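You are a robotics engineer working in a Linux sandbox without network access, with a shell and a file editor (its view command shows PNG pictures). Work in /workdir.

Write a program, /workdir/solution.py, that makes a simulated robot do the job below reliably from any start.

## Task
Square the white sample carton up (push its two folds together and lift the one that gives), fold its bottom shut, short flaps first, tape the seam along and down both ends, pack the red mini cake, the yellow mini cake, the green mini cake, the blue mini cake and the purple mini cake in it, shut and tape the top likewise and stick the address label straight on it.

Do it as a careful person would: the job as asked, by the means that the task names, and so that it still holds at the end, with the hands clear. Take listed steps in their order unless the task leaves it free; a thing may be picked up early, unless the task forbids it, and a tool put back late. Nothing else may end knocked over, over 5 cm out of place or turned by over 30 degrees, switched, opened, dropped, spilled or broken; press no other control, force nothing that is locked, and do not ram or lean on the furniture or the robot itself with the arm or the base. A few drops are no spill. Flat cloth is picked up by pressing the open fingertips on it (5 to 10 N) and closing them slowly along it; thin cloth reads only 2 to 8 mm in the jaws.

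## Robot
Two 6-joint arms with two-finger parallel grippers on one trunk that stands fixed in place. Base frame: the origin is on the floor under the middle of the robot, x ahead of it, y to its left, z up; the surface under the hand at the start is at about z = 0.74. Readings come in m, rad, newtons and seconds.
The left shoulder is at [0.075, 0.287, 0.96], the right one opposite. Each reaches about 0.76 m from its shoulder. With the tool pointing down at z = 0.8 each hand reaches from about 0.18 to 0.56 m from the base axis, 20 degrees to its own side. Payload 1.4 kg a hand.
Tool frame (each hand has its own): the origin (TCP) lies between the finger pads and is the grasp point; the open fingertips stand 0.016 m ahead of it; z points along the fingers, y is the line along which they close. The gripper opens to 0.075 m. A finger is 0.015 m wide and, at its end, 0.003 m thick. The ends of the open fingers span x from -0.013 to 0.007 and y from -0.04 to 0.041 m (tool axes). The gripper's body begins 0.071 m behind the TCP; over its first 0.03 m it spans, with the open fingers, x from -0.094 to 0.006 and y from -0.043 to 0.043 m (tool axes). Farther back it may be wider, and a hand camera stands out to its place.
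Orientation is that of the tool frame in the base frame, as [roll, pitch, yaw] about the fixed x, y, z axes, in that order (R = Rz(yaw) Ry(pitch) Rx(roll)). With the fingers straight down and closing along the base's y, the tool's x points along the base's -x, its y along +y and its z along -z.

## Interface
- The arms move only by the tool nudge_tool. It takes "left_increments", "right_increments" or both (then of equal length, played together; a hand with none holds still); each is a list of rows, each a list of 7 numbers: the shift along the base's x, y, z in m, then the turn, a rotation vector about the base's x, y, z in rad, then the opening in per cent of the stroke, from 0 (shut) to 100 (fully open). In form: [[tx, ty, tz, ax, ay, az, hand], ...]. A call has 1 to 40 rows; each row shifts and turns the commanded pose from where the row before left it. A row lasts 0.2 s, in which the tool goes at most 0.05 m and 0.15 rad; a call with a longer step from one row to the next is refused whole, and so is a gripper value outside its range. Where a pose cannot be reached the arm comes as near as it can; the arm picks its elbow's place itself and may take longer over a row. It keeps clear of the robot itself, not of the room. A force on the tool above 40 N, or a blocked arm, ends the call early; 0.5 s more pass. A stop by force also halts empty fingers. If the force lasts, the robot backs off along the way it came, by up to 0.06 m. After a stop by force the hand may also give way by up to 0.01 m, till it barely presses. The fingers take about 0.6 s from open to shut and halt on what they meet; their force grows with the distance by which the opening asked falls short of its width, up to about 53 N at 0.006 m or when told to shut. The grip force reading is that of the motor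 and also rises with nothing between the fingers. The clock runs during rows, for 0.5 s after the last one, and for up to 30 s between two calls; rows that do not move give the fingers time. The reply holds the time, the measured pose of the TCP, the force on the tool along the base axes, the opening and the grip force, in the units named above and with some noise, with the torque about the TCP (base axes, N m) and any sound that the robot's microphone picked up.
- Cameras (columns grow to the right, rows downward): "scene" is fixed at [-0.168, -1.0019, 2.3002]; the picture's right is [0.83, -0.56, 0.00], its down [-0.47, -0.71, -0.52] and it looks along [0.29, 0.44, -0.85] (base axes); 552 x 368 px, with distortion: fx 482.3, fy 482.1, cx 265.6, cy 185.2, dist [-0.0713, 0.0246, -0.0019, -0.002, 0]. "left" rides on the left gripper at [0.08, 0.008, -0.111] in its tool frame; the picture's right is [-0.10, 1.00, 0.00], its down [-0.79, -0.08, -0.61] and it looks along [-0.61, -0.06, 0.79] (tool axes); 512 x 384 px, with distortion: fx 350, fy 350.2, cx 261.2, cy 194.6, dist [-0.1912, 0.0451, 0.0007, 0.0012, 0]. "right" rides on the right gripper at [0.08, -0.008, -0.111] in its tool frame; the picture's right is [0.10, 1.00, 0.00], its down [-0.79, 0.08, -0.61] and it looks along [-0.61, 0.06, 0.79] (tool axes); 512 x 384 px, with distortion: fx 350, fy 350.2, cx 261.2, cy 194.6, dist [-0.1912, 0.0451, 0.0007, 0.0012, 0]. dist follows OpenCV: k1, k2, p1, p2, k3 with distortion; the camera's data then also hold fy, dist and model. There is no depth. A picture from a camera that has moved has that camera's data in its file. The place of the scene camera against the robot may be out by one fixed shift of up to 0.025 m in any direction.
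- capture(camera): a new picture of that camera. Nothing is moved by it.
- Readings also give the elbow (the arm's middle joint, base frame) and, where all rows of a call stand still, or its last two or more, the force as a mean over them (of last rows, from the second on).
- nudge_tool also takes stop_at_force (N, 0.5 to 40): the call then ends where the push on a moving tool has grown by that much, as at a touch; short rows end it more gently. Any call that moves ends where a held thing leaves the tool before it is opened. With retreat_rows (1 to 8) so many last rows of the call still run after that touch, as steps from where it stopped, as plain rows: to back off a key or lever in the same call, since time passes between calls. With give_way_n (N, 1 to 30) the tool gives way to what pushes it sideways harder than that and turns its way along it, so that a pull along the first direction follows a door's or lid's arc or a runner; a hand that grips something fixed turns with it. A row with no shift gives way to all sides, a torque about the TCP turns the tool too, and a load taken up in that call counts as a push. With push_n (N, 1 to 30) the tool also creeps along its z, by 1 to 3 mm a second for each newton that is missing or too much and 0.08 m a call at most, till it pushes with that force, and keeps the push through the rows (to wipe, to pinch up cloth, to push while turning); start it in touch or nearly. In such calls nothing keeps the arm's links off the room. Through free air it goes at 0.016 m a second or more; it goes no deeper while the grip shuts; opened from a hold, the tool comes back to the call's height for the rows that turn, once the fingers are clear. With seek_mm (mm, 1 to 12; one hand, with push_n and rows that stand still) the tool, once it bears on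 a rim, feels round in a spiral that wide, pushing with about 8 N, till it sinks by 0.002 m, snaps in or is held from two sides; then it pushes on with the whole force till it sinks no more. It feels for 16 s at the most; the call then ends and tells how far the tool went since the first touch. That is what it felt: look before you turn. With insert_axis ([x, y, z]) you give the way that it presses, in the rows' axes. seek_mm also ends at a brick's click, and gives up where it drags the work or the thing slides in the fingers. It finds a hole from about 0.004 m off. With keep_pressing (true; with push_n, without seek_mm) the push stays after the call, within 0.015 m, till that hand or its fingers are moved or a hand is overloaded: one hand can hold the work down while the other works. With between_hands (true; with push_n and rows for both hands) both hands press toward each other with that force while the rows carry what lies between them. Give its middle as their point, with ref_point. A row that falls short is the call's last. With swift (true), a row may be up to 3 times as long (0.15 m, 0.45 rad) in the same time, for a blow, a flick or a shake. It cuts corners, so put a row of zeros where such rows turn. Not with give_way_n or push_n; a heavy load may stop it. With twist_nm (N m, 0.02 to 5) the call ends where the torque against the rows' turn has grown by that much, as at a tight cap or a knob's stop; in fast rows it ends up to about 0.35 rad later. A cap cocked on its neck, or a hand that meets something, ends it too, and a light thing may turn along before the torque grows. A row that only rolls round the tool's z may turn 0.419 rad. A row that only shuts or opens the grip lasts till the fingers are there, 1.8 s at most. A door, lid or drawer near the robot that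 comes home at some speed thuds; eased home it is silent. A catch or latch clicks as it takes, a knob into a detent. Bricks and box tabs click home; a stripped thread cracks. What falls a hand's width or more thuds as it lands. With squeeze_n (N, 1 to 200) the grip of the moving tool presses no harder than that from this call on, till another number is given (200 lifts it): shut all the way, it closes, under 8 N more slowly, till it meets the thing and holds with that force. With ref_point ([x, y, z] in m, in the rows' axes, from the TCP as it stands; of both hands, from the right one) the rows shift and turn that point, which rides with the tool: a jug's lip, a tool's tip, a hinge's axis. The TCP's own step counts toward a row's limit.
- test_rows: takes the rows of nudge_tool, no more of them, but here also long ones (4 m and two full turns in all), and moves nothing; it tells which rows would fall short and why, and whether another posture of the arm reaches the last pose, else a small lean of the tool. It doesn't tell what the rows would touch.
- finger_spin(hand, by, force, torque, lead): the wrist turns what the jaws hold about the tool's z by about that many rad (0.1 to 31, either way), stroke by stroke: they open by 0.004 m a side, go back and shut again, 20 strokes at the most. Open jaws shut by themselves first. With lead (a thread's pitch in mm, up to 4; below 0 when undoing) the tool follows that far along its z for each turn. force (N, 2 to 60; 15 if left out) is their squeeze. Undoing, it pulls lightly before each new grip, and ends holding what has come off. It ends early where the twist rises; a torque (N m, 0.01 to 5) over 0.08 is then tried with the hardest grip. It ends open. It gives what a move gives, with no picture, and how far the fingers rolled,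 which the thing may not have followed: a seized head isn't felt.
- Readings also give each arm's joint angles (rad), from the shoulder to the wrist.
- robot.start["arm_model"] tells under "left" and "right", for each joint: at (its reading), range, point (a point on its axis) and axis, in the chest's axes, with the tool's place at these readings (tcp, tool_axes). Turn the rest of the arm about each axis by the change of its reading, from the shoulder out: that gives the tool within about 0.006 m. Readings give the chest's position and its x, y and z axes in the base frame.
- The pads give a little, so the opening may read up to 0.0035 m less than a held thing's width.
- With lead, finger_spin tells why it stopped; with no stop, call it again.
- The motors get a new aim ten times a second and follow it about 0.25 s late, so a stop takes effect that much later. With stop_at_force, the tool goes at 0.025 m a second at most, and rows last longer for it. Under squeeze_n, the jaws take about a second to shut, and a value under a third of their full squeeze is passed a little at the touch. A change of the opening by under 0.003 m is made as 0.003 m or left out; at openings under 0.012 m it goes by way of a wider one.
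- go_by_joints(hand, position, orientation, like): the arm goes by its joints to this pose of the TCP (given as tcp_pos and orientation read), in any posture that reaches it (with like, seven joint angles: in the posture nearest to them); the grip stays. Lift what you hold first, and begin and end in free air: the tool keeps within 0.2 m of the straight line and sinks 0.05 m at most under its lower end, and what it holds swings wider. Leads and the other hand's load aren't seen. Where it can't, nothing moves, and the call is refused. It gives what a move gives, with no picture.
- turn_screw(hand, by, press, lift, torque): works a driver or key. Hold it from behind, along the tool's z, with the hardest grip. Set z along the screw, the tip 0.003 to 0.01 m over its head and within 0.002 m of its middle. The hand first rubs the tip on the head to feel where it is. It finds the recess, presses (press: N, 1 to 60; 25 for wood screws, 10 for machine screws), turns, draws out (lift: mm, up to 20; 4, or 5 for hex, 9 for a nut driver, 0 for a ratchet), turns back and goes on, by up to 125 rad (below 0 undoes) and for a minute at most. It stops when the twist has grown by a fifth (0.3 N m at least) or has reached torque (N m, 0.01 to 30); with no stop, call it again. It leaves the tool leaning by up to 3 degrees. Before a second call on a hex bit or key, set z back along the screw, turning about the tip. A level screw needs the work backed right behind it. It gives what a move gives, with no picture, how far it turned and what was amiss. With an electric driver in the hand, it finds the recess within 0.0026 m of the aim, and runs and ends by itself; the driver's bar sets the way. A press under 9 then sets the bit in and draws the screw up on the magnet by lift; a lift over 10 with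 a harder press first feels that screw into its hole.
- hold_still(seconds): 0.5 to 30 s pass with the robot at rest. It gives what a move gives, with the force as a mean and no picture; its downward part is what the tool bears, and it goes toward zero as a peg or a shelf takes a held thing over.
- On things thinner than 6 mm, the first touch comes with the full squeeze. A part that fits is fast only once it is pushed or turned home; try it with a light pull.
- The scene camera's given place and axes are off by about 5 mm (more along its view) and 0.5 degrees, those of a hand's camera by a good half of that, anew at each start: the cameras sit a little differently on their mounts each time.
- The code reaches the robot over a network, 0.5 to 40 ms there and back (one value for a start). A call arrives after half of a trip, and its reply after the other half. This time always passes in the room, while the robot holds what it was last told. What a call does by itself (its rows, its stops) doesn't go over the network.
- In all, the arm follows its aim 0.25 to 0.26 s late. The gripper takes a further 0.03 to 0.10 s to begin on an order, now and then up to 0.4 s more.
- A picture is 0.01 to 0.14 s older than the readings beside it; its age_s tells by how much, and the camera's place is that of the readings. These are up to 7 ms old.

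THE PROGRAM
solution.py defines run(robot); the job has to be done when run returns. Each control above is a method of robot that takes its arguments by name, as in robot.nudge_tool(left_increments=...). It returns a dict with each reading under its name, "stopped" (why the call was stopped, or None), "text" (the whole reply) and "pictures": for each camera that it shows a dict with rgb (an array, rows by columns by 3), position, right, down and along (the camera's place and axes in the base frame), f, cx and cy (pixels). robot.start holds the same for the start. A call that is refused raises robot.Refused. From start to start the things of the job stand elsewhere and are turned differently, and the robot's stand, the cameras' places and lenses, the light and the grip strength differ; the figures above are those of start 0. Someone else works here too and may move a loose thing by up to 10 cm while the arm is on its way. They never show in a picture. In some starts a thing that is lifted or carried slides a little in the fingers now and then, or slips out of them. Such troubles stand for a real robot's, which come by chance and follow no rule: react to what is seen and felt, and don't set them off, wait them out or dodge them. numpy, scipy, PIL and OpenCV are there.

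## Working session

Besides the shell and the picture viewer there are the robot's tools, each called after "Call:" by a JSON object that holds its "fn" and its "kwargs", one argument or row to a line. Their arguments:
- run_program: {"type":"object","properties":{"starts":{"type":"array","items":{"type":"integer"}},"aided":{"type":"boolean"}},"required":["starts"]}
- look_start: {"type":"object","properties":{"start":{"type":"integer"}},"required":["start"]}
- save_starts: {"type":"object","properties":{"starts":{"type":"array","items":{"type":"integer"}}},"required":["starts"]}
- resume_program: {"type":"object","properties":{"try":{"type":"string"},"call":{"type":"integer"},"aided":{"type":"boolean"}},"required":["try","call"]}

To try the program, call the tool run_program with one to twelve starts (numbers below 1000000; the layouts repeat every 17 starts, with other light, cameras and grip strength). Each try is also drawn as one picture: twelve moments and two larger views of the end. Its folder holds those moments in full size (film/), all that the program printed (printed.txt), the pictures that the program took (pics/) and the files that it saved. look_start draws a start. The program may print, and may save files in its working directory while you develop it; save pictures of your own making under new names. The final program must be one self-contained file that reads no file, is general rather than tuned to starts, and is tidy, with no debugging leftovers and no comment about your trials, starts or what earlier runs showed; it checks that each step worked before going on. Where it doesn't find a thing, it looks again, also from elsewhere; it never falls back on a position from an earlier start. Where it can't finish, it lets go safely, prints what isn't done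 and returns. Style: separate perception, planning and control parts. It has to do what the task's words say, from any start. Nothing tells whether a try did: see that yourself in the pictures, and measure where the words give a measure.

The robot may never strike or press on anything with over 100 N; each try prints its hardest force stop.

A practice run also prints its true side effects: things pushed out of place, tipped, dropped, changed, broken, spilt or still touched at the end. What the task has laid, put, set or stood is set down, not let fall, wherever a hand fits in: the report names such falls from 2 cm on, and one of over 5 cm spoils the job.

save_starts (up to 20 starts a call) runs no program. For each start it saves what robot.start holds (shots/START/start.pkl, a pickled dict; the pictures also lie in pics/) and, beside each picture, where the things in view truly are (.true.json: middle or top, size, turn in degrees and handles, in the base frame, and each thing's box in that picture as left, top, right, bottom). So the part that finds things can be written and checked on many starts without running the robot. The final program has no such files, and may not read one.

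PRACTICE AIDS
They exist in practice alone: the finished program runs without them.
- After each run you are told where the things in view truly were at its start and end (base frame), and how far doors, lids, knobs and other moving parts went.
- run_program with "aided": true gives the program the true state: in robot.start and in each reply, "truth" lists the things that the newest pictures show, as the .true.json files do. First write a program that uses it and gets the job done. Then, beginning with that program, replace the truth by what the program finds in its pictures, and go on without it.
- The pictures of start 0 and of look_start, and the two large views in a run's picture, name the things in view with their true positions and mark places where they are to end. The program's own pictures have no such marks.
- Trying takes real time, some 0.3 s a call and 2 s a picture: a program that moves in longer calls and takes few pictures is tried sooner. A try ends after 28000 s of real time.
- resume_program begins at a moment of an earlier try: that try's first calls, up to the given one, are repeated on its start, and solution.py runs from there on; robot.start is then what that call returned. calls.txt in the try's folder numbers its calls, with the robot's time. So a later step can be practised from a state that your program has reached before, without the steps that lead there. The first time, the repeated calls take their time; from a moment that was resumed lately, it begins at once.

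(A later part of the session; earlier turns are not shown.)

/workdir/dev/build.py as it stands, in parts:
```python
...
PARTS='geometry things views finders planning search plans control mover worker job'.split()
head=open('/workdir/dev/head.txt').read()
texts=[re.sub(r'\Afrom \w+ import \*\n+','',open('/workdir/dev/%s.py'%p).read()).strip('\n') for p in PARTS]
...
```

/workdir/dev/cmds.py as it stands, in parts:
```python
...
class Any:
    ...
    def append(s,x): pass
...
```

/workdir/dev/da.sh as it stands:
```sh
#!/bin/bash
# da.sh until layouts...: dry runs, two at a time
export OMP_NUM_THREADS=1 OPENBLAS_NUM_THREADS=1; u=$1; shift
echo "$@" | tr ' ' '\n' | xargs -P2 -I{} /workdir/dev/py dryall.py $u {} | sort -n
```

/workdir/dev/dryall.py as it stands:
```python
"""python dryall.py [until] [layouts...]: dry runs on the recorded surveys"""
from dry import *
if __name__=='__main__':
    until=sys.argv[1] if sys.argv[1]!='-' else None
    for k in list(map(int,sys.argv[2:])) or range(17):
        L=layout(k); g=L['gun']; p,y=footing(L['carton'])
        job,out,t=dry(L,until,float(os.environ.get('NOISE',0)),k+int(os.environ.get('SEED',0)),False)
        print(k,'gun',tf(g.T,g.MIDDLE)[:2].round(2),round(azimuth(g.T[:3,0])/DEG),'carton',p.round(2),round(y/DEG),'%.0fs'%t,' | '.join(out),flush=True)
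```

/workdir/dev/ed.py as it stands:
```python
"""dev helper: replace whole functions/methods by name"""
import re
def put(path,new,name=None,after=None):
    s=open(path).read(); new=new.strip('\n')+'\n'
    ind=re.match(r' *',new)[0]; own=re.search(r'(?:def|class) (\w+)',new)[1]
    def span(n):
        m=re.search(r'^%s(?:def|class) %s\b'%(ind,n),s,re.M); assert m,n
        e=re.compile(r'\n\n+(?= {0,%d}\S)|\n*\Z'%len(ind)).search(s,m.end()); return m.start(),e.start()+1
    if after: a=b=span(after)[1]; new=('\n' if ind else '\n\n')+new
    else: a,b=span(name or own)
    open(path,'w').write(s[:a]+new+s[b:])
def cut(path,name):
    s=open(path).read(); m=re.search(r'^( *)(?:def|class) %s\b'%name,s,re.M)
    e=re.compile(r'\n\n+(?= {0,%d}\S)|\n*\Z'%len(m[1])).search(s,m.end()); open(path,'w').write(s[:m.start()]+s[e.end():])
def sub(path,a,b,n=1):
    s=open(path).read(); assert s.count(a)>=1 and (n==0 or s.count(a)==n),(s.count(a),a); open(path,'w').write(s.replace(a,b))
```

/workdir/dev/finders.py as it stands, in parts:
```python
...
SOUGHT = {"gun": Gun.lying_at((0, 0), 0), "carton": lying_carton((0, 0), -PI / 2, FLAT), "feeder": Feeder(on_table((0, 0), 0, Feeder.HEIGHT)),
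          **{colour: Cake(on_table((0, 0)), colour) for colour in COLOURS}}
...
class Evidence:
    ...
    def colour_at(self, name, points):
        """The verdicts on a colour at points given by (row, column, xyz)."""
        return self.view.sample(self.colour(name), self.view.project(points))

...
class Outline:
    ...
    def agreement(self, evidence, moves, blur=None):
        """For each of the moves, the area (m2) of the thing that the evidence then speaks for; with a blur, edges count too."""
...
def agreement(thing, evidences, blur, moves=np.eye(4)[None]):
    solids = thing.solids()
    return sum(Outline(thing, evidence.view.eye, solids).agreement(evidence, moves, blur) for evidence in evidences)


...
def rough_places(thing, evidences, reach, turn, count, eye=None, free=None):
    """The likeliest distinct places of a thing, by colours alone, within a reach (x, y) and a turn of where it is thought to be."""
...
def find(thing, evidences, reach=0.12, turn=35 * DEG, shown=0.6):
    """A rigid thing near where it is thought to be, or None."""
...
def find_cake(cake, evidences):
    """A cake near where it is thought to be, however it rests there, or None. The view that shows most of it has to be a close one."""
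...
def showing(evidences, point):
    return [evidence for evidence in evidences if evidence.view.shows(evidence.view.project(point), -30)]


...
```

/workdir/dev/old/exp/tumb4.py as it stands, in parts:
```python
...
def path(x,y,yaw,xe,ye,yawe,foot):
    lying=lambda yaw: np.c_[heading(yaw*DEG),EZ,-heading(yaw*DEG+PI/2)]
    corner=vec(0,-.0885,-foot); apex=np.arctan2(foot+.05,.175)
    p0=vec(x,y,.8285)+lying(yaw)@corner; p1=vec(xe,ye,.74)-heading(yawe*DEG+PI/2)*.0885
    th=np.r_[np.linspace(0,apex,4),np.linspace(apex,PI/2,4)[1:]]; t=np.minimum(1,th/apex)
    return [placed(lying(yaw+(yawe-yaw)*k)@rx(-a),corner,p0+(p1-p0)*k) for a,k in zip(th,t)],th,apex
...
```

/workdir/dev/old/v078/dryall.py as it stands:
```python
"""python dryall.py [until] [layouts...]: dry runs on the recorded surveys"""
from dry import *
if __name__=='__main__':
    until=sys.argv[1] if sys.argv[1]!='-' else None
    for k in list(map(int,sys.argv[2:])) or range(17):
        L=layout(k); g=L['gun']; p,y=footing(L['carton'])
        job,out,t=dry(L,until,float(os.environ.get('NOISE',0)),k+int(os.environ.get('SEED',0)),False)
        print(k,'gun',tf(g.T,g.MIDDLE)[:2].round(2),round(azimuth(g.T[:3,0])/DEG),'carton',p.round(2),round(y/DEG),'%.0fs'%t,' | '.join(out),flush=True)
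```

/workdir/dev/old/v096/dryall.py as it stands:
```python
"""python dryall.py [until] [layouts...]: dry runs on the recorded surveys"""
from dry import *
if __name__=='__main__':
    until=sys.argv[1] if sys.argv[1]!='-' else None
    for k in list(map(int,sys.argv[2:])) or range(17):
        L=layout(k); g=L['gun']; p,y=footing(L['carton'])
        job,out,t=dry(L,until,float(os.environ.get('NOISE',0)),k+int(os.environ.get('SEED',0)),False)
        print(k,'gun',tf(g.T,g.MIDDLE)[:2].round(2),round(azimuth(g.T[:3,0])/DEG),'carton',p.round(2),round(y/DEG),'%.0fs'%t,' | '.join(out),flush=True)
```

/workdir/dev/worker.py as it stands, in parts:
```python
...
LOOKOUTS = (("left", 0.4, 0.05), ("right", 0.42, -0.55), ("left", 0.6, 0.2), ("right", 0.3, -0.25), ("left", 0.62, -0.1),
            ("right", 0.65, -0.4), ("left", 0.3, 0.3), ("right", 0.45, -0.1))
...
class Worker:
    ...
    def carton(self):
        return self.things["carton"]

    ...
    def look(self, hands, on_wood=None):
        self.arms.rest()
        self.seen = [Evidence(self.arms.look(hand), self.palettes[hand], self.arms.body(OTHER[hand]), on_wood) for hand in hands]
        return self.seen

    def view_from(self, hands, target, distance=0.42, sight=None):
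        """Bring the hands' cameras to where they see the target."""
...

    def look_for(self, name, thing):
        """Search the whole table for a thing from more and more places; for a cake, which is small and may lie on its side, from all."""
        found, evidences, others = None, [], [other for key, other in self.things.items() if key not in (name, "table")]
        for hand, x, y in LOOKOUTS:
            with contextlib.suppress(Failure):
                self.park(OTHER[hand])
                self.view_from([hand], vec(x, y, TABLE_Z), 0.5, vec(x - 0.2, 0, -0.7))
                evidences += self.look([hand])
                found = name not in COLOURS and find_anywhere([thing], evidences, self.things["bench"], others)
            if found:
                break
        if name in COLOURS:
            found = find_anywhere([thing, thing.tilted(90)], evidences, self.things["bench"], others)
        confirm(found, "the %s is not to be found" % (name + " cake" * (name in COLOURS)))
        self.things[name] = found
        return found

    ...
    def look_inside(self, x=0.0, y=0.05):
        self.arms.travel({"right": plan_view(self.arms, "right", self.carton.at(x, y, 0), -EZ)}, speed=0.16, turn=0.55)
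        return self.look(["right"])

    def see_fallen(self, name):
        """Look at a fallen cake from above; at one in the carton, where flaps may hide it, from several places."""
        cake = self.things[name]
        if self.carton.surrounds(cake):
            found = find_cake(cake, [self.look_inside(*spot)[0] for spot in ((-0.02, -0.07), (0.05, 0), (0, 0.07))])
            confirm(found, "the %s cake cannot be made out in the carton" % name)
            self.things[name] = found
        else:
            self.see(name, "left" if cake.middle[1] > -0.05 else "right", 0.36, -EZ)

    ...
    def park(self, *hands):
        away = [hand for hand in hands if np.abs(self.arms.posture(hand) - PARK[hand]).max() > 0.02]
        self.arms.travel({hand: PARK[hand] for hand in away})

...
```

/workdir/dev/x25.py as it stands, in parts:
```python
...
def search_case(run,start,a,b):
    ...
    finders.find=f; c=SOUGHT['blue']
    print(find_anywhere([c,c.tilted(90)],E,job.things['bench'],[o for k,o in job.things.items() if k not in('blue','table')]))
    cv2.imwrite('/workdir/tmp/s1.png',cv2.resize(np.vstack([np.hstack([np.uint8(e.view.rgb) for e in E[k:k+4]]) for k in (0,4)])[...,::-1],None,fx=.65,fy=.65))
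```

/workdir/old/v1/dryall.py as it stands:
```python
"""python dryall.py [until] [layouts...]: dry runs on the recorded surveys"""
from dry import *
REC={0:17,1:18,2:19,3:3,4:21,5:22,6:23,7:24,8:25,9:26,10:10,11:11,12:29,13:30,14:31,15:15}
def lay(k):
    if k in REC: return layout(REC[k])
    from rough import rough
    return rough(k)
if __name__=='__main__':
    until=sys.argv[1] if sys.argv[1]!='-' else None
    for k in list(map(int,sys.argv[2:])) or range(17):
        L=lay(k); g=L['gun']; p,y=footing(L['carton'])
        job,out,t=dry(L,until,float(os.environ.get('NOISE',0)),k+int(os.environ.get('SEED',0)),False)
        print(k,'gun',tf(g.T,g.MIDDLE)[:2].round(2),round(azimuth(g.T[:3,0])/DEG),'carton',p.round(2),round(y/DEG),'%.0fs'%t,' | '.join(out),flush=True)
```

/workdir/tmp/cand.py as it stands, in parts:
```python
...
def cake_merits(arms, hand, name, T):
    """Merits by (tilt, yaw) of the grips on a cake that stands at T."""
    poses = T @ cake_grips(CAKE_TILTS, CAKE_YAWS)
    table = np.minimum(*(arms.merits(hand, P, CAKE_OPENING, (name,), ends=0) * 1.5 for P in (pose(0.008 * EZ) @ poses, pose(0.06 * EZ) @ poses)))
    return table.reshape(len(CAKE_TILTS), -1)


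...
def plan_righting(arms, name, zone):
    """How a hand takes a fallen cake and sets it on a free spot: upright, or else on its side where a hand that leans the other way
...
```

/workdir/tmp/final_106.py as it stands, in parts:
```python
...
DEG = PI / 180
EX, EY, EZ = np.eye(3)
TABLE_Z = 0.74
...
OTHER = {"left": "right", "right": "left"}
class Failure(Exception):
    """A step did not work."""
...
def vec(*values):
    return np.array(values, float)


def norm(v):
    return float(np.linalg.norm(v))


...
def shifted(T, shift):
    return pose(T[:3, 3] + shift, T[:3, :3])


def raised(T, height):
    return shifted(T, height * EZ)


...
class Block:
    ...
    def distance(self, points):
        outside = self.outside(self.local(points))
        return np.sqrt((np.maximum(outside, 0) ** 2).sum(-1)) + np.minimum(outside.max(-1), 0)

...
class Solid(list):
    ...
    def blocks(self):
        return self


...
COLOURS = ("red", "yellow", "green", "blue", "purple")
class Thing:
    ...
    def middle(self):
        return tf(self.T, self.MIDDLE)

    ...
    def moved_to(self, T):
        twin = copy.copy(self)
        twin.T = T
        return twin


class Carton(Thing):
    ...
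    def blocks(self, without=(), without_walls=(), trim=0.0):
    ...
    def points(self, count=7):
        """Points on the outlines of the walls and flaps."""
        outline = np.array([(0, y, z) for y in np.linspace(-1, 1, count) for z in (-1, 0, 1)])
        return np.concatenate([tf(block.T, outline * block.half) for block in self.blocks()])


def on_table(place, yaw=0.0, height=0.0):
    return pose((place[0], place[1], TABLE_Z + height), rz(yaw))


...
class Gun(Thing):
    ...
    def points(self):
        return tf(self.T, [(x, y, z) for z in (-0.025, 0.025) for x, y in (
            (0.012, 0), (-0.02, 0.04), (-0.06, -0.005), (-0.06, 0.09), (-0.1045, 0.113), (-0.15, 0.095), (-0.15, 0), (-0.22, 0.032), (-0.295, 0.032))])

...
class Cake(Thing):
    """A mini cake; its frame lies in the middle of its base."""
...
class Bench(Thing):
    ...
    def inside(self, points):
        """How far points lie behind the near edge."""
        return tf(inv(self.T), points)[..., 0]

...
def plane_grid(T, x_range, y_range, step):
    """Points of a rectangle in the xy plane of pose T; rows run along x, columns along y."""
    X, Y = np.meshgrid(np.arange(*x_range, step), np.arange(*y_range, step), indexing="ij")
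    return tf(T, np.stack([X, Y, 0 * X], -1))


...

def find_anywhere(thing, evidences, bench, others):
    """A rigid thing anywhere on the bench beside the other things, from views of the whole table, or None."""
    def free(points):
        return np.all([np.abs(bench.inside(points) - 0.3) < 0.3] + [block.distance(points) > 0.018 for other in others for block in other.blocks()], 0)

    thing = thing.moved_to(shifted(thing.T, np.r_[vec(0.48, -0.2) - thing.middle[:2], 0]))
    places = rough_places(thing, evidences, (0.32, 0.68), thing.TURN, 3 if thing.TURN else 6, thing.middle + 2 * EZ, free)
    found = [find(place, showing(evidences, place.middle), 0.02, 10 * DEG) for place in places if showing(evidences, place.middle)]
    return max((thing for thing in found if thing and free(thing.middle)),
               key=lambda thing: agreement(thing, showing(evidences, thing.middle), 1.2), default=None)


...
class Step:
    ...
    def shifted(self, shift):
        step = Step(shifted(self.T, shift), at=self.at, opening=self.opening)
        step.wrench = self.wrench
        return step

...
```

```bash
cd /workdir/dev; cat > /tmp/e11.py <<'E'
import sys; sys.path.insert(0,'/workdir/dev')
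from ed import *
F,W='/workdir/dev/finders.py','/workdir/dev/worker.py'
put(F,'''
def is_free(bench, others, points):
    return np.all([np.abs(bench.inside(points) - 0.3) < 0.3] + [block.distance(points) > 0.018 for other in others for block in other.blocks()], 0)
''',name='find_anywhere')
put(F,'''
def find_anywhere(thing, evidences, bench, others):
    """A rigid thing anywhere on the bench beside the other things, from views of the whole table, or None."""
    free = functools.partial(is_free, bench, others)
    thing = thing.moved_to(shifted(thing.T, np.r_[vec(0.48, -0.2) - thing.middle[:2], 0]))
    places = rough_places(thing, evidences, (0.32, 0.68), thing.TURN, 3 if thing.TURN else 6, thing.middle + 2 * EZ, free)
    found = [find(place, showing(evidences, place.middle), 0.02, 10 * DEG) for place in places if showing(evidences, place.middle)]
    return max((thing for thing in found if thing and free(thing.middle)),
               key=lambda thing: agreement(thing, showing(evidences, thing.middle), 1.2), default=None)
''',after='is_free')
put(F,'''
def spot_cake(cake, evidences, bench, others):
    """A lost cake, which may lie any way up, where most of its colour shows on the bench beside the other things; or None."""
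    grid = plane_grid(raised(on_table((0.48, -0.2)), 0.03), (-0.32, 0.32), (-0.68, 0.68), 0.004)
    votes = is_free(bench, others, grid) * sum(evidence.colour_at(cake.colour, grid) > 0 for evidence in evidences)
    amounts = cv2.GaussianBlur(np.float32(votes), (0, 0), 5)
    return Cake(on_table(grid.reshape(-1, 3)[amounts.argmax()]), cake.colour) if amounts.max() > 0.5 else None
''',after='find_anywhere')
put(W,'''
    def look_for(self, name, thing):
        """Search the whole table for a thing, from more and more places."""
        evidences, others = [], [other for key, other in self.things.items() if key not in (name, "table")]
        for hand, x, y in LOOKOUTS:
            with contextlib.suppress(Failure):
                self.park(OTHER[hand])
                self.view_from([hand], vec(x, y, TABLE_Z), 0.5, vec(x - 0.2, 0, -0.7))
                evidences += self.look([hand])
                found = (spot_cake if name in COLOURS else find_anywhere)(thing, evidences, self.things["bench"], others)
                if found:
                    self.things[name] = found
                    return found
        raise Failure("the %s is not to be found" % (name + " cake" * (name in COLOURS)))
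''')
sub(W,'''            found = find_cake(cake, [self.look_inside(*spot)[0] for spot in ((-0.02, -0.07), (0.05, 0), (0, 0.07))])
''','''            evidences = [self.look_inside(*spot)[0] for spot in ((-0.02, -0.07), (0.05, 0), (0, 0.07))]
            found = find_cake(self.things.pop(name), evidences)
''')
E
./py /tmp/e11.py; cat > x27.py <<'E'
from x25 import *
for f in sorted(glob.glob('/workdir/tmp/sc_119_*')):
    _,_,start,a=os.path.basename(f)[:-4].split('_'); job,E=search_case(119,int(start),int(a),int(a)+40); row=[]
    for c in set(COLOURS)-job.packed:
        x=next(((k,x) for k in range(1,9) for x in [spot_cake(SOUGHT[c],E[:k],job.things['bench'],[o for n,o in job.things.items() if n not in(c,'table')])] if x),None)
        row.append('%s %s'%(c[0],x and '%d:%s'%(x[0],'%dmm'%(1000*norm(x[1].middle-job.things[c].middle)) if c in job.things else x[1].middle.round(3))))
    print(start,a,*row,sep=' | ')
job.things['blue']=c=spot_cake(SOUGHT['blue'],E,job.things['bench'],[]); c=job.things['blue']=find_cake(c,E); print(c.tilt,c.middle,c.T[:3,2])
h,g,t,r=plan_righting(job.arms,'blue',job.carton.points()); print(h,r.tilt,r.middle)
E
./py x27.py; ./py build.py /workdir/tmp/final_120.py; diff /workdir/tmp/final_106.py /workdir/tmp/final_120.py | grep '^>' | cut -c3- | sed -n '1,400p' | grep -n -i -E "start|trial|run |debug|todo|print"
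```

```text
395 | 450 | y 1:5mm | g 1:6mm | r 1:[0.46  0.244 0.76 ] | p 3:3mm | b 1:2mm
395 | 585 | p 3:4mm | b 1:2mm | g 1:[0.38 0.06 0.76]
395 | 60 | y 1:3mm | g 1:[ 0.344 -0.012  0.76 ] | r 1:2mm | p 3:3mm | b 5:8mm
396 | 534 | y 1:1mm | g 1:2mm | r 1:[0.408 0.064 0.76 ] | p 1:3mm | b 1:5mm
396 | 60 | y 3:5mm | g 1:[ 0.388 -0.088  0.76 ] | r 1:2mm | p 3:1mm | b 1:3mm
396 | 666 | p 1:3mm | b 1:1mm | g 1:[0.484 0.068 0.76 ]
397 | 452 | p 1:2mm | b 3:6mm | y 1:[0.396 0.068 0.76 ] | g 7:5mm
397 | 585 | p 1:2mm | b 4:[ 0.288 -0.076  0.76 ]
397 | 60 | y 1:[0.496 0.012 0.76 ] | g 7:5mm | r 3:3mm | p 1:2mm | b 1:6mm
0 [0.277 0.281 0.76 ] [0. 0. 1.]
left 0.0 [0.42  0.225 0.76 ]
unused: []
twice: set() lines 3178 longest 161
```

```bash
cd /workdir/dev; time timeout 200 ./da.sh - 3 0 2>&1 | cut -c1-400 | tail; python3 -m pyflakes /workdir/tmp/final_120.py 2>&1 | head; grep -n "still_there(" /workdir/tmp/final_120.py
```

```text
0 gun [ 0.4  -0.65] 4 carton [ 0.36 -0.23] -110 2s upend FAILED AttributeError("'Cake' object has no attribute 'tilt'") ['square the carton 0.04'] ['upend', 'square', 'make_room', 'clear', 'stand_cake']
3 gun [ 0.46 -0.62] 13 carton [ 0.37 -0.21] -87 2s upend FAILED AttributeError("'Cake' object has no attribute 'tilt'") [] ['upend', 'square', 'make_room', 'clear', 'stand_cake']
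python3.13: No module named pyflakes
2395:    def still_there(self, name, hand, tolerance):
2407:            if self.still_there(name, hand, 0.04):
2534:            unmoved = self.still_there(name, hand, 0.015)
real	0m2.307s
user	0m3.452s
sys	0m0.055s
```

```bash
cd /workdir/dev; cat > x28.py <<'E'
from x25 import *
job,E=search_case(119,397,585,641)
c=spot_cake(SOUGHT['blue'],E,job.things['bench'],[]); job.things['blue']=c
print('merit as standing',cake_merits(job.arms,'right','blue',c.T).max(),cake_merits(job.arms,'left','blue',c.T).max())
c=job.things['blue']=find_cake(c,E); print(c.tilt,c.middle,c.T[:3,2])
h,g,t,r=plan_righting(job.arms,'blue',job.carton.points()); print(h,r.tilt,r.middle)
E
./py x28.py; head -3 dryall.py; sed -i '0,/^from .* import \*/s//&\nCake.tilt=0; Cake.rise=.02; Cake.TURN=0/' dry.py; time timeout 250 ./da.sh - 3 0 2>&1 | cut -c1-500 | tail
```

```text
merit as standing 0.3146901132705549 0.3969213776952897
90 [ 0.298 -0.068  0.767] [0.707 0.707 0.   ]
left 0.0 [ 0.295 -0.05   0.76 ]
"""python dryall.py [until] [layouts...]: dry runs on the recorded surveys"""
from dry import *
if __name__=='__main__':
0 gun [ 0.4  -0.65] 4 carton [ 0.36 -0.23] -110 6s upend FAILED ValueError('attempt to get argmax of an empty sequence') ['square the carton 0.04'] ['upend', 'square', 'make_room', 'clear', 'move_cake', 'pick_cake', 'still_there', 'find_cake']
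3 gun [ 0.46 -0.62] 13 carton [ 0.37 -0.21] -87 8s upend FAILED ValueError('attempt to get argmax of an empty sequence') [] ['upend', 'square', 'make_room', 'clear', 'move_cake', 'pick_cake', 'still_there', 'find_cake']
real	0m2.985s
user	0m4.746s
sys	0m0.080s
```

```bash
cd /workdir/dev; sed -i 's/^Cake.tilt=0; Cake.rise=.02; Cake.TURN=0/&; W.find_cake=lambda c,ev: c/' dry.py; time timeout 200 ./da.sh - 3 0 2>&1 | cut -c1-500 | tail; mkdir -p old/v120; cp geometry.py things.py views.py finders.py planning.py search.py plans.py control.py mover.py worker.py job.py old/v120/; cp ../tmp/final_120.py ../solution.py; python3 -m py_compile ../solution.py && echo compiled
```

```text
0 gun [ 0.4  -0.65] 4 carton [ 0.36 -0.23] -110 984s upend: square the carton 0.04; square the carton 0.04; stand the carton up 0.04; stand the carton up 0.04; stand the carton up -0.04 | bottom: slide the carton 0.08 | yellow: pack the yellow cake 0.09 | blue: take the blue cake 0.10 | top: tape the seam 0.09
3 gun [ 0.46 -0.62] 13 carton [ 0.37 -0.21] -87 983s bottom: slide the carton 0.08; take the tape gun 0.04 | yellow: pack the yellow cake 0.09 | top: take the tape gun 0.04
compiled
real	0m49.899s
user	1m26.926s
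sys	0m0.568s
```

Call:
{"fn": "run_program", "kwargs": {
  "starts": [5017,5018,5019,5020,5021,5022,5023,5024,5025,5026,5027,5028]
}}

```text
start 5017: the program ran to its end; ended at 381 s after 366 calls; force stops 0; side effects: none; picture: runs/120_start5017/film.png
truly, at the start (base frame, m): white sample carton middle [0.429, -0.158, 0.742], turned -62.0 degrees; mini cake middle [0.357, 0.211, 0.76], turned 75.0 degrees; white sample carton inside top [0.389, -0.179, 0.828], turned -62.0 degrees; mini cake middle [0.449, 0.257, 0.76], turned 110.0 degrees; mini cake middle [0.302, 0.042, 0.76], turned 172.0 degrees; mini cake middle [0.493, 0.066, 0.76], turned 116.0 degrees; mini cake middle [0.385, 0.06, 0.76], turned -89.0 degrees; address label middle [0.599, 0.064, 0.815], turned -105.0 degrees; white sample carton left bottom flap middle [0.333, -0.169, 0.749], turned to 0.0 degrees (shut 90.0, open 0.0); white sample carton front bottom flap middle [0.346, -0.202, 0.742], turned to 0.0 degrees (shut 90.0, open 0.0); white sample carton left wall middle [0.412, -0.127, 0.749], turned to 2.0 degrees (shut 90.0, open 0.0); white sample carton left top flap middle [0.492, -0.085, 0.749], turned to 0.0 degrees (shut 90.0, open 0.0); white sample carton front top flap middle [0.512, -0.114, 0.742], turned to 0.0 degrees (shut 90.0, open 0.0); white sample carton back bottom flap middle [0.425, -0.352, 0.752], turned to 0.0 degrees (shut 90.0, open 0.0); white sample carton back wall middle [0.508, -0.308, 0.752], turned to 178.0 degrees (shut 90.0, open 0.0); white sample carton right bottom flap middle [0.445, -0.381, 0.745], turned to -0.0 degrees (shut 90.0, open 0.0)
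truly, at the end (base frame, m): white sample carton middle [0.429, -0.158, 0.742], turned -62.0 degrees; mini cake middle [0.357, 0.211, 0.76], turned 75.0 degrees; white sample carton inside top [0.389, -0.179, 0.828], turned -62.0 degrees; mini cake middle [0.449, 0.257, 0.76], turned 110.0 degrees; mini cake middle [0.302, 0.042, 0.76], turned 172.0 degrees; mini cake middle [0.493, 0.066, 0.76], turned 116.0 degrees; mini cake middle [0.385, 0.06, 0.76], turned -89.0 degrees; address label middle [0.599, 0.064, 0.815], turned -105.0 degrees; white sample carton back bottom flap middle [0.425, -0.352, 0.752], turned to 0.0 degrees (shut 90.0, open 0.0); white sample carton right bottom flap middle [0.445, -0.381, 0.745], turned to -0.0 degrees (shut 90.0, open 0.0); white sample carton front bottom flap middle [0.346, -0.202, 0.742], turned to 0.0 degrees (shut 90.0, open 0.0); white sample carton left bottom flap middle [0.333, -0.169, 0.749], turned to 0.0 degrees (shut 90.0, open 0.0); white sample carton back wall middle [0.508, -0.308, 0.752], turned to 178.0 degrees (shut 90.0, open 0.0); white sample carton right wall middle [0.524, -0.339, 0.745], turned to 2.0 degrees (shut 90.0, open 0.0)
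truly, parts that move: white sample carton left bottom flap turns from 90 (shut) to 0 (open) degrees: 0 at the start, 0 to 0 on the way, 0 at the end; white sample carton front bottom flap turns from 90 (shut) to 0 (open) degrees: 0 at the start, 0 to 0 on the way, 0 at the end; white sample carton left wall turns from 90 (shut) to 0 (open) degrees: 2 at the start, 2 to 2 on the way, 2 at the end; white sample carton left top flap turns from 90 (shut) to 0 (open) degrees: 0 at the start, 0 to 0 on the way, 0 at the end; white sample carton front top flap turns from 90 (shut) to 0 (open) degrees: 0 at the start, 0 to 0 on the way, 0 at the end; white sample carton back bottom flap turns from 90 (shut) to 0 (open) degrees: 0 at the start, 0 to 0 on the way, 0 at the end; white sample carton back wall turns from 90 (shut) to 0 (open) degrees: 178 at the start, 178 to 178 on the way, 178 at the end; white sample carton right bottom flap turns from 90 (shut) to 0 (open) degrees: -0 at the start, -0 to -0 on the way, -0 at the end
Trouble: 'list' object has no attribute 'moved_to'.
Trouble: 'list' object has no attribute 'moved_to'.
Trouble: 'list' object has no attribute 'moved_to'.
Trouble: 'list' object has no attribute 'moved_to'.
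Trouble: 'list' object has no attribute 'moved_to'.
Trouble: 'list' object has no attribute 'moved_to'.
Not done: find the things; square the carton up; fold and tape its bottom; turn it over; pack the red cake; pack the yellow cake; pack the green cake; pack the blue cake; pack the purple cake; shut and tape the top; stick the label on.

start 5018: the program ran to its end; ended at 354 s after 365 calls; force stops 0; side effects: none; picture: runs/120_start5018/film.png
truly, at the start (base frame, m): white sample carton middle [0.372, -0.214, 0.742], turned -88.0 degrees; mini cake middle [0.294, 0.19, 0.76], turned 18.0 degrees; white sample carton inside top [0.327, -0.216, 0.828], turned -88.0 degrees; mini cake middle [0.327, 0.031, 0.76], turned -106.0 degrees; mini cake middle [0.42, -0.016, 0.76], turned -171.0 degrees; mini cake middle [0.541, -0.087, 0.76], turned 9.0 degrees; mini cake middle [0.376, 0.221, 0.76], turned -108.0 degrees; address label middle [0.537, 0.071, 0.815], turned -88.0 degrees; white sample carton left wall middle [0.37, -0.179, 0.749], turned to 2.0 degrees (shut 90.0, open 0.0); white sample carton left bottom flap middle [0.28, -0.183, 0.749], turned to 0.0 degrees (shut 90.0, open 0.0); white sample carton front bottom flap middle [0.278, -0.218, 0.742], turned to 0.0 degrees (shut 90.0, open 0.0); white sample carton left top flap middle [0.46, -0.175, 0.749], turned to 0.0 degrees (shut 90.0, open 0.0); white sample carton front top flap middle [0.465, -0.21, 0.742], turned to 0.0 degrees (shut 90.0, open 0.0); white sample carton back wall middle [0.379, -0.384, 0.752], turned to 178.0 degrees (shut 90.0, open 0.0); white sample carton back bottom flap middle [0.285, -0.388, 0.752], turned to 0.0 degrees (shut 90.0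, open 0.0); white sample carton back top flap middle [0.473, -0.38, 0.752], turned to 0.0 degrees (shut 90.0, open 0.0)
truly, at the end (base frame, m): white sample carton middle [0.372, -0.214, 0.742], turned -88.0 degrees; mini cake middle [0.294, 0.19, 0.76], turned 18.0 degrees; white sample carton inside top [0.327, -0.216, 0.828], turned -88.0 degrees; mini cake middle [0.327, 0.031, 0.76], turned -106.0 degrees; mini cake middle [0.42, -0.016, 0.76], turned -171.0 degrees; mini cake middle [0.541, -0.087, 0.76], turned 9.0 degrees; mini cake middle [0.376, 0.221, 0.76], turned -108.0 degrees; address label middle [0.537, 0.071, 0.815], turned -88.0 degrees; white sample carton back bottom flap middle [0.285, -0.388, 0.752], turned to 0.0 degrees (shut 90.0, open 0.0); white sample carton right bottom flap middle [0.29, -0.423, 0.745], turned to -0.0 degrees (shut 90.0, open 0.0); white sample carton back wall middle [0.379, -0.384, 0.752], turned to 178.0 degrees (shut 90.0, open 0.0); white sample carton right wall middle [0.38, -0.419, 0.745], turned to 2.0 degrees (shut 90.0, open 0.0); white sample carton right top flap middle [0.47, -0.415, 0.745], turned to -0.0 degrees (shut 90.0, open 0.0); white sample carton back top flap middle [0.473, -0.38, 0.752], turned to 0.0 degrees (shut 90.0, open 0.0); white sample carton front bottom flap middle [0.278, -0.218, 0.742], turned to 0.0 degrees (shut 90.0, open 0.0); red tape gun middle [0.459, -0.624, 0.769], turned 12.0 degrees
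truly, parts that move: white sample carton left wall turns from 90 (shut) to 0 (open) degrees: 2 at the start, 2 to 2 on the way, 2 at the end; white sample carton left bottom flap turns from 90 (shut) to 0 (open) degrees: 0 at the start, 0 to 0 on the way, 0 at the end; white sample carton front bottom flap turns from 90 (shut) to 0 (open) degrees: 0 at the start, 0 to 0 on the way, 0 at the end; white sample carton left top flap turns from 90 (shut) to 0 (open) degrees: 0 at the start, 0 to 0 on the way, 0 at the end; white sample carton front top flap turns from 90 (shut) to 0 (open) degrees: 0 at the start, 0 to 0 on the way, 0 at the end; white sample carton back wall turns from 90 (shut) to 0 (open) degrees: 178 at the start, 178 to 178 on the way, 178 at the end; white sample carton back bottom flap turns from 90 (shut) to 0 (open) degrees: 0 at the start, 0 to 0 on the way, 0 at the end; white sample carton back top flap turns from 90 (shut) to 0 (open) degrees: 0 at the start, 0 to 0 on the way, 0 at the end
Trouble: 'list' object has no attribute 'moved_to'.
Trouble: 'list' object has no attribute 'moved_to'.
Trouble: 'list' object has no attribute 'moved_to'.
Trouble: 'list' object has no attribute 'moved_to'.
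Trouble: 'list' object has no attribute 'moved_to'.
Trouble: 'list' object has no attribute 'moved_to'.
Not done: find the things; square the carton up; fold and tape its bottom; turn it over; pack the red cake; pack the yellow cake; pack the green cake; pack the blue cake; pack the purple cake; shut and tape the top; stick the label on.

start 5019: the program ran to its end; ended at 354 s after 361 calls; force stops 0; side effects: none; picture: runs/120_start5019/film.png
truly, at the start (base frame, m): mini cake middle [0.442, 0.24, 0.76], turned 81.0 degrees; white sample carton inside top [0.446, -0.233, 0.828], turned -90.0 degrees; mini cake middle [0.579, 0.186, 0.76], turned -65.0 degrees; mini cake middle [0.355, -0.013, 0.76], turned 168.0 degrees; mini cake middle [0.531, -0.04, 0.76], turned 149.0 degrees; mini cake middle [0.351, 0.261, 0.76], turned -73.0 degrees; address label middle [0.611, 0.071, 0.815], turned -92.0 degrees; white sample carton left bottom flap middle [0.4, -0.198, 0.749], turned to 0.0 degrees (shut 90.0, open 0.0); white sample carton front bottom flap middle [0.396, -0.233, 0.742], turned to 0.0 degrees (shut 90.0, open 0.0); white sample carton left wall middle [0.49, -0.198, 0.749], turned to 2.0 degrees (shut 90.0, open 0.0); white sample carton back bottom flap middle [0.396, -0.403, 0.752], turned to 0.0 degrees (shut 90.0, open 0.0); white sample carton left top flap middle [0.58, -0.197, 0.749], turned to 0.0 degrees (shut 90.0, open 0.0); white sample carton front top flap middle [0.584, -0.233, 0.742], turned to 0.0 degrees (shut 90.0, open 0.0); white sample carton right bottom flap middle [0.4, -0.438, 0.745], turned to -0.0 degrees (shut 90.0, open 0.0)
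truly, at the end (base frame, m): white sample carton middle [0.49, -0.233, 0.742], turned -90.0 degrees; mini cake middle [0.442, 0.24, 0.76], turned 81.0 degrees; white sample carton inside top [0.446, -0.233, 0.828], turned -90.0 degrees; mini cake middle [0.579, 0.186, 0.76], turned -65.0 degrees; mini cake middle [0.355, -0.013, 0.76], turned 168.0 degrees; mini cake middle [0.531, -0.04, 0.76], turned 149.0 degrees; mini cake middle [0.351, 0.261, 0.76], turned -73.0 degrees; address label middle [0.611, 0.071, 0.815], turned -92.0 degrees; white sample carton back bottom flap middle [0.396, -0.403, 0.752], turned to 0.0 degrees (shut 90.0, open 0.0); white sample carton right bottom flap middle [0.4, -0.438, 0.745], turned to -0.0 degrees (shut 90.0, open 0.0); white sample carton back wall middle [0.49, -0.403, 0.752], turned to 178.0 degrees (shut 90.0, open 0.0); white sample carton right wall middle [0.49, -0.438, 0.745], turned to 2.0 degrees (shut 90.0, open 0.0); white sample carton front bottom flap middle [0.396, -0.233, 0.742], turned to 0.0 degrees (shut 90.0, open 0.0); red tape gun middle [0.476, -0.615, 0.769], turned 8.0 degrees; white sample carton left bottom flap middle [0.4, -0.198, 0.749], turned to 0.0 degrees (shut 90.0, open 0.0)
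truly, parts that move: white sample carton left bottom flap turns from 90 (shut) to 0 (open) degrees: 0 at the start, 0 to 0 on the way, 0 at the end; white sample carton front bottom flap turns from 90 (shut) to 0 (open) degrees: 0 at the start, 0 to 0 on the way, 0 at the end; white sample carton left wall turns from 90 (shut) to 0 (open) degrees: 2 at the start, 2 to 2 on the way, 2 at the end; white sample carton back bottom flap turns from 90 (shut) to 0 (open) degrees: 0 at the start, 0 to 0 on the way, 0 at the end; white sample carton left top flap turns from 90 (shut) to 0 (open) degrees: 0 at the start, 0 to 0 on the way, 0 at the end; white sample carton front top flap turns from 90 (shut) to 0 (open) degrees: 0 at the start, 0 to 0 on the way, 0 at the end; white sample carton right bottom flap turns from 90 (shut) to 0 (open) degrees: -0 at the start, -0 to -0 on the way, -0 at the end; white sample carton back wall turns from 90 (shut) to 0 (open) degrees: 178 at the start, 178 to 178 on the way, 178 at the end
Trouble: 'list' object has no attribute 'moved_to'.
Trouble: 'list' object has no attribute 'moved_to'.
Trouble: 'list' object has no attribute 'moved_to'.
Trouble: 'list' object has no attribute 'moved_to'.
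Trouble: 'list' object has no attribute 'moved_to'.
Trouble: 'list' object has no attribute 'moved_to'.
Not done: find the things; square the carton up; fold and tape its bottom; turn it over; pack the red cake; pack the yellow cake; pack the green cake; pack the blue cake; pack the purple cake; shut and tape the top; stick the label on.

start 5020: the program ran to its end; ended at 361 s after 366 calls; force stops 0; side effects: none; picture: runs/120_start5020/film.png
truly, at the start (base frame, m): white sample carton middle [0.549, -0.247, 0.742], turned -110.0 degrees; mini cake middle [0.39, 0.066, 0.76], turned 1.0 degrees; white sample carton inside top [0.507, -0.232, 0.828], turned -110.0 degrees; mini cake middle [0.657, 0.17, 0.76], turned 126.0 degrees; mini cake middle [0.385, -0.093, 0.76], turned -87.0 degrees; mini cake middle [0.557, 0.041, 0.76], turned -45.0 degrees; mini cake middle [0.519, -0.05, 0.76], turned 107.0 degrees; address label middle [0.673, -0.009, 0.815], turned -82.0 degrees; white sample carton front bottom flap middle [0.46, -0.215, 0.742], turned to 0.0 degrees (shut 90.0, open 0.0); white sample carton left bottom flap middle [0.476, -0.183, 0.749], turned to 0.0 degrees (shut 90.0, open 0.0); white sample carton back bottom flap middle [0.403, -0.375, 0.752], turned to 0.0 degrees (shut 90.0, open 0.0); white sample carton left wall middle [0.561, -0.214, 0.749], turned to 2.0 degrees (shut 90.0, open 0.0); white sample carton back wall middle [0.492, -0.407, 0.752], turned to 178.0 degrees (shut 90.0, open 0.0); white sample carton left top flap middle [0.645, -0.244, 0.749], turned to 0.0 degrees (shut 90.0, open 0.0); white sample carton front top flap middle [0.637, -0.278, 0.742], turned to 0.0 degrees (shut 90.0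, open 0.0); white sample carton back top flap middle [0.58, -0.438, 0.752], turned to 0.0 degrees (shut 90.0, open 0.0)
truly, at the end (base frame, m): white sample carton middle [0.549, -0.247, 0.742], turned -110.0 degrees; mini cake middle [0.39, 0.066, 0.76], turned 1.0 degrees; white sample carton inside top [0.507, -0.232, 0.828], turned -110.0 degrees; mini cake middle [0.657, 0.17, 0.76], turned 126.0 degrees; mini cake middle [0.385, -0.093, 0.76], turned -87.0 degrees; mini cake middle [0.557, 0.041, 0.76], turned -45.0 degrees; mini cake middle [0.519, -0.05, 0.76], turned 107.0 degrees; address label middle [0.673, -0.009, 0.815], turned -82.0 degrees; white sample carton back bottom flap middle [0.403, -0.375, 0.752], turned to 0.0 degrees (shut 90.0, open 0.0); white sample carton back wall middle [0.492, -0.407, 0.752], turned to 178.0 degrees (shut 90.0, open 0.0)
truly, parts that move: white sample carton front bottom flap turns from 90 (shut) to 0 (open) degrees: 0 at the start, 0 to 0 on the way, 0 at the end; white sample carton left bottom flap turns from 90 (shut) to 0 (open) degrees: 0 at the start, 0 to 0 on the way, 0 at the end; white sample carton back bottom flap turns from 90 (shut) to 0 (open) degrees: 0 at the start, 0 to 0 on the way, 0 at the end; white sample carton left wall turns from 90 (shut) to 0 (open) degrees: 2 at the start, 2 to 2 on the way, 2 at the end; white sample carton back wall turns from 90 (shut) to 0 (open) degrees: 178 at the start, 178 to 178 on the way, 178 at the end; white sample carton left top flap turns from 90 (shut) to 0 (open) degrees: 0 at the start, 0 to 0 on the way, 0 at the end; white sample carton front top flap turns from 90 (shut) to 0 (open) degrees: 0 at the start, 0 to 0 on the way, 0 at the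 end; white sample carton back top flap turns from 90 (shut) to 0 (open) degrees: 0 at the start, 0 to 0 on the way, 0 at the end
Trouble: 'list' object has no attribute 'moved_to'.
Trouble: 'list' object has no attribute 'moved_to'.
Trouble: 'list' object has no attribute 'moved_to'.
Trouble: 'list' object has no attribute 'moved_to'.
Trouble: 'list' object has no attribute 'moved_to'.
Trouble: 'list' object has no attribute 'moved_to'.
Not done: find the things; square the carton up; fold and tape its bottom; turn it over; pack the red cake; pack the yellow cake; pack the green cake; pack the blue cake; pack the purple cake; shut and tape the top; stick the label on.

start 5021: the program ran to its end; ended at 363 s after 365 calls; force stops 0; side effects: none; picture: runs/120_start5021/film.png
truly, at the start (base frame, m): white sample carton middle [0.376, -0.136, 0.742], turned -96.0 degrees; mini cake middle [0.357, 0.289, 0.76], turned 117.0 degrees; white sample carton inside top [0.332, -0.131, 0.828], turned -96.0 degrees; mini cake middle [0.503, 0.012, 0.76], turned -90.0 degrees; mini cake middle [0.316, 0.186, 0.76], turned 63.0 degrees; mini cake middle [0.276, 0.281, 0.76], turned 81.0 degrees; mini cake middle [0.423, 0.139, 0.76], turned 176.0 degrees; address label middle [0.537, 0.115, 0.815], turned -96.0 degrees; white sample carton left bottom flap middle [0.29, -0.092, 0.749], turned to 0.0 degrees (shut 90.0, open 0.0); white sample carton front bottom flap middle [0.283, -0.126, 0.742], turned to 0.0 degrees (shut 90.0, open 0.0); white sample carton left wall middle [0.38, -0.101, 0.749], turned to 2.0 degrees (shut 90.0, open 0.0); white sample carton left top flap middle [0.469, -0.109, 0.749], turned to 0.0 degrees (shut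 90.0, open 0.0); white sample carton front top flap middle [0.47, -0.145, 0.742], turned to 0.0 degrees (shut 90.0, open 0.0); white sample carton back bottom flap middle [0.266, -0.295, 0.752], turned to 0.0 degrees (shut 90.0, open 0.0); white sample carton back wall middle [0.36, -0.305, 0.752], turned to 178.0 degrees (shut 90.0, open 0.0); white sample carton right bottom flap middle [0.267, -0.331, 0.745], turned to -0.0 degrees (shut 90.0, open 0.0)
truly, at the end (base frame, m): white sample carton middle [0.376, -0.136, 0.742], turned -96.0 degrees; mini cake middle [0.357, 0.289, 0.76], turned 117.0 degrees; mini cake middle [0.503, 0.012, 0.76], turned -90.0 degrees; mini cake middle [0.316, 0.186, 0.76], turned 63.0 degrees; mini cake middle [0.276, 0.281, 0.76], turned 81.0 degrees; mini cake middle [0.423, 0.139, 0.76], turned 176.0 degrees; address label middle [0.537, 0.115, 0.815], turned -96.0 degrees; white sample carton right bottom flap middle [0.267, -0.331, 0.745], turned to -0.0 degrees (shut 90.0, open 0.0); red tape gun middle [0.363, -0.562, 0.769], turned 4.0 degrees; white sample carton back bottom flap middle [0.266, -0.295, 0.752], turned to 0.0 degrees (shut 90.0, open 0.0); white sample carton right wall middle [0.356, -0.34, 0.745], turned to 2.0 degrees (shut 90.0, open 0.0); white sample carton back wall middle [0.36, -0.305, 0.752], turned to 178.0 degrees (shut 90.0, open 0.0); white sample carton right top flap middle [0.446, -0.348, 0.745], turned to -0.0 degrees (shut 90.0, open 0.0); white sample carton back top flap middle [0.453, -0.314, 0.752], turned to 0.0 degrees (shut 90.0, open 0.0)
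truly, parts that move: white sample carton left bottom flap turns from 90 (shut) to 0 (open) degrees: 0 at the start, 0 to 0 on the way, 0 at the end; white sample carton front bottom flap turns from 90 (shut) to 0 (open) degrees: 0 at the start, 0 to 0 on the way, 0 at the end; white sample carton left wall turns from 90 (shut) to 0 (open) degrees: 2 at the start, 2 to 2 on the way, 2 at the end; white sample carton left top flap turns from 90 (shut) to 0 (open) degrees: 0 at the start, 0 to 0 on the way, 0 at the end; white sample carton front top flap turns from 90 (shut) to 0 (open) degrees: 0 at the start, 0 to 0 on the way, 0 at the end; white sample carton back bottom flap turns from 90 (shut) to 0 (open) degrees: 0 at the start, 0 to 0 on the way, 0 at the end; white sample carton back wall turns from 90 (shut) to 0 (open) degrees: 178 at the start, 178 to 178 on the way, 178 at the end; white sample carton right bottom flap turns from 90 (shut) to 0 (open) degrees: -0 at the start, -0 to -0 on the way, -0 at the end
Trouble: 'list' object has no attribute 'moved_to'.
Trouble: 'list' object has no attribute 'moved_to'.
Trouble: 'list' object has no attribute 'moved_to'.
Trouble: 'list' object has no attribute 'moved_to'.
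Trouble: 'list' object has no attribute 'moved_to'.
Trouble: 'list' object has no attribute 'moved_to'.
Not done: find the things; square the carton up; fold and tape its bottom; turn it over; pack the red cake; pack the yellow cake; pack the green cake; pack the blue cake; pack the purple cake; shut and tape the top; stick the label on.

start 5022: the program ran to its end; ended at 339 s after 364 calls; force stops 0; side effects: none; picture: runs/120_start5022/film.png
truly, at the start (base frame, m): white sample carton middle [0.463, -0.196, 0.742], turned -88.0 degrees; mini cake middle [0.514, 0.273, 0.76], turned 101.0 degrees; white sample carton inside top [0.418, -0.198, 0.828], turned -88.0 degrees; mini cake middle [0.694, -0.135, 0.76], turned 163.0 degrees; mini cake middle [0.533, 0.008, 0.76], turned -174.0 degrees; mini cake middle [0.452, 0.109, 0.76], turned -46.0 degrees; mini cake middle [0.412, 0.203, 0.76], turned 156.0 degrees; address label middle [0.631, 0.083, 0.815], turned -91.0 degrees; white sample carton back bottom flap middle [0.373, -0.369, 0.752], turned to 0.0 degrees (shut 90.0, open 0.0); white sample carton back wall middle [0.467, -0.366, 0.752], turned to 178.0 degrees (shut 90.0, open 0.0); white sample carton front bottom flap middle [0.369, -0.199, 0.742], turned to 0.0 degrees (shut 90.0, open 0.0); white sample carton back top flap middle [0.561, -0.364, 0.752], turned to 0.0 degrees (shut 90.0, open 0.0); white sample carton left bottom flap middle [0.372, -0.164, 0.749], turned to 0.0 degrees (shut 90.0, open 0.0); red tape gun middle [0.594, -0.583, 0.769], turned 13.0 degrees; white sample carton left wall middle [0.462, -0.161, 0.749], turned to 2.0 degrees (shut 90.0, open 0.0); label feeder middle [0.657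, 0.082, 0.777], turned -91.0 degrees
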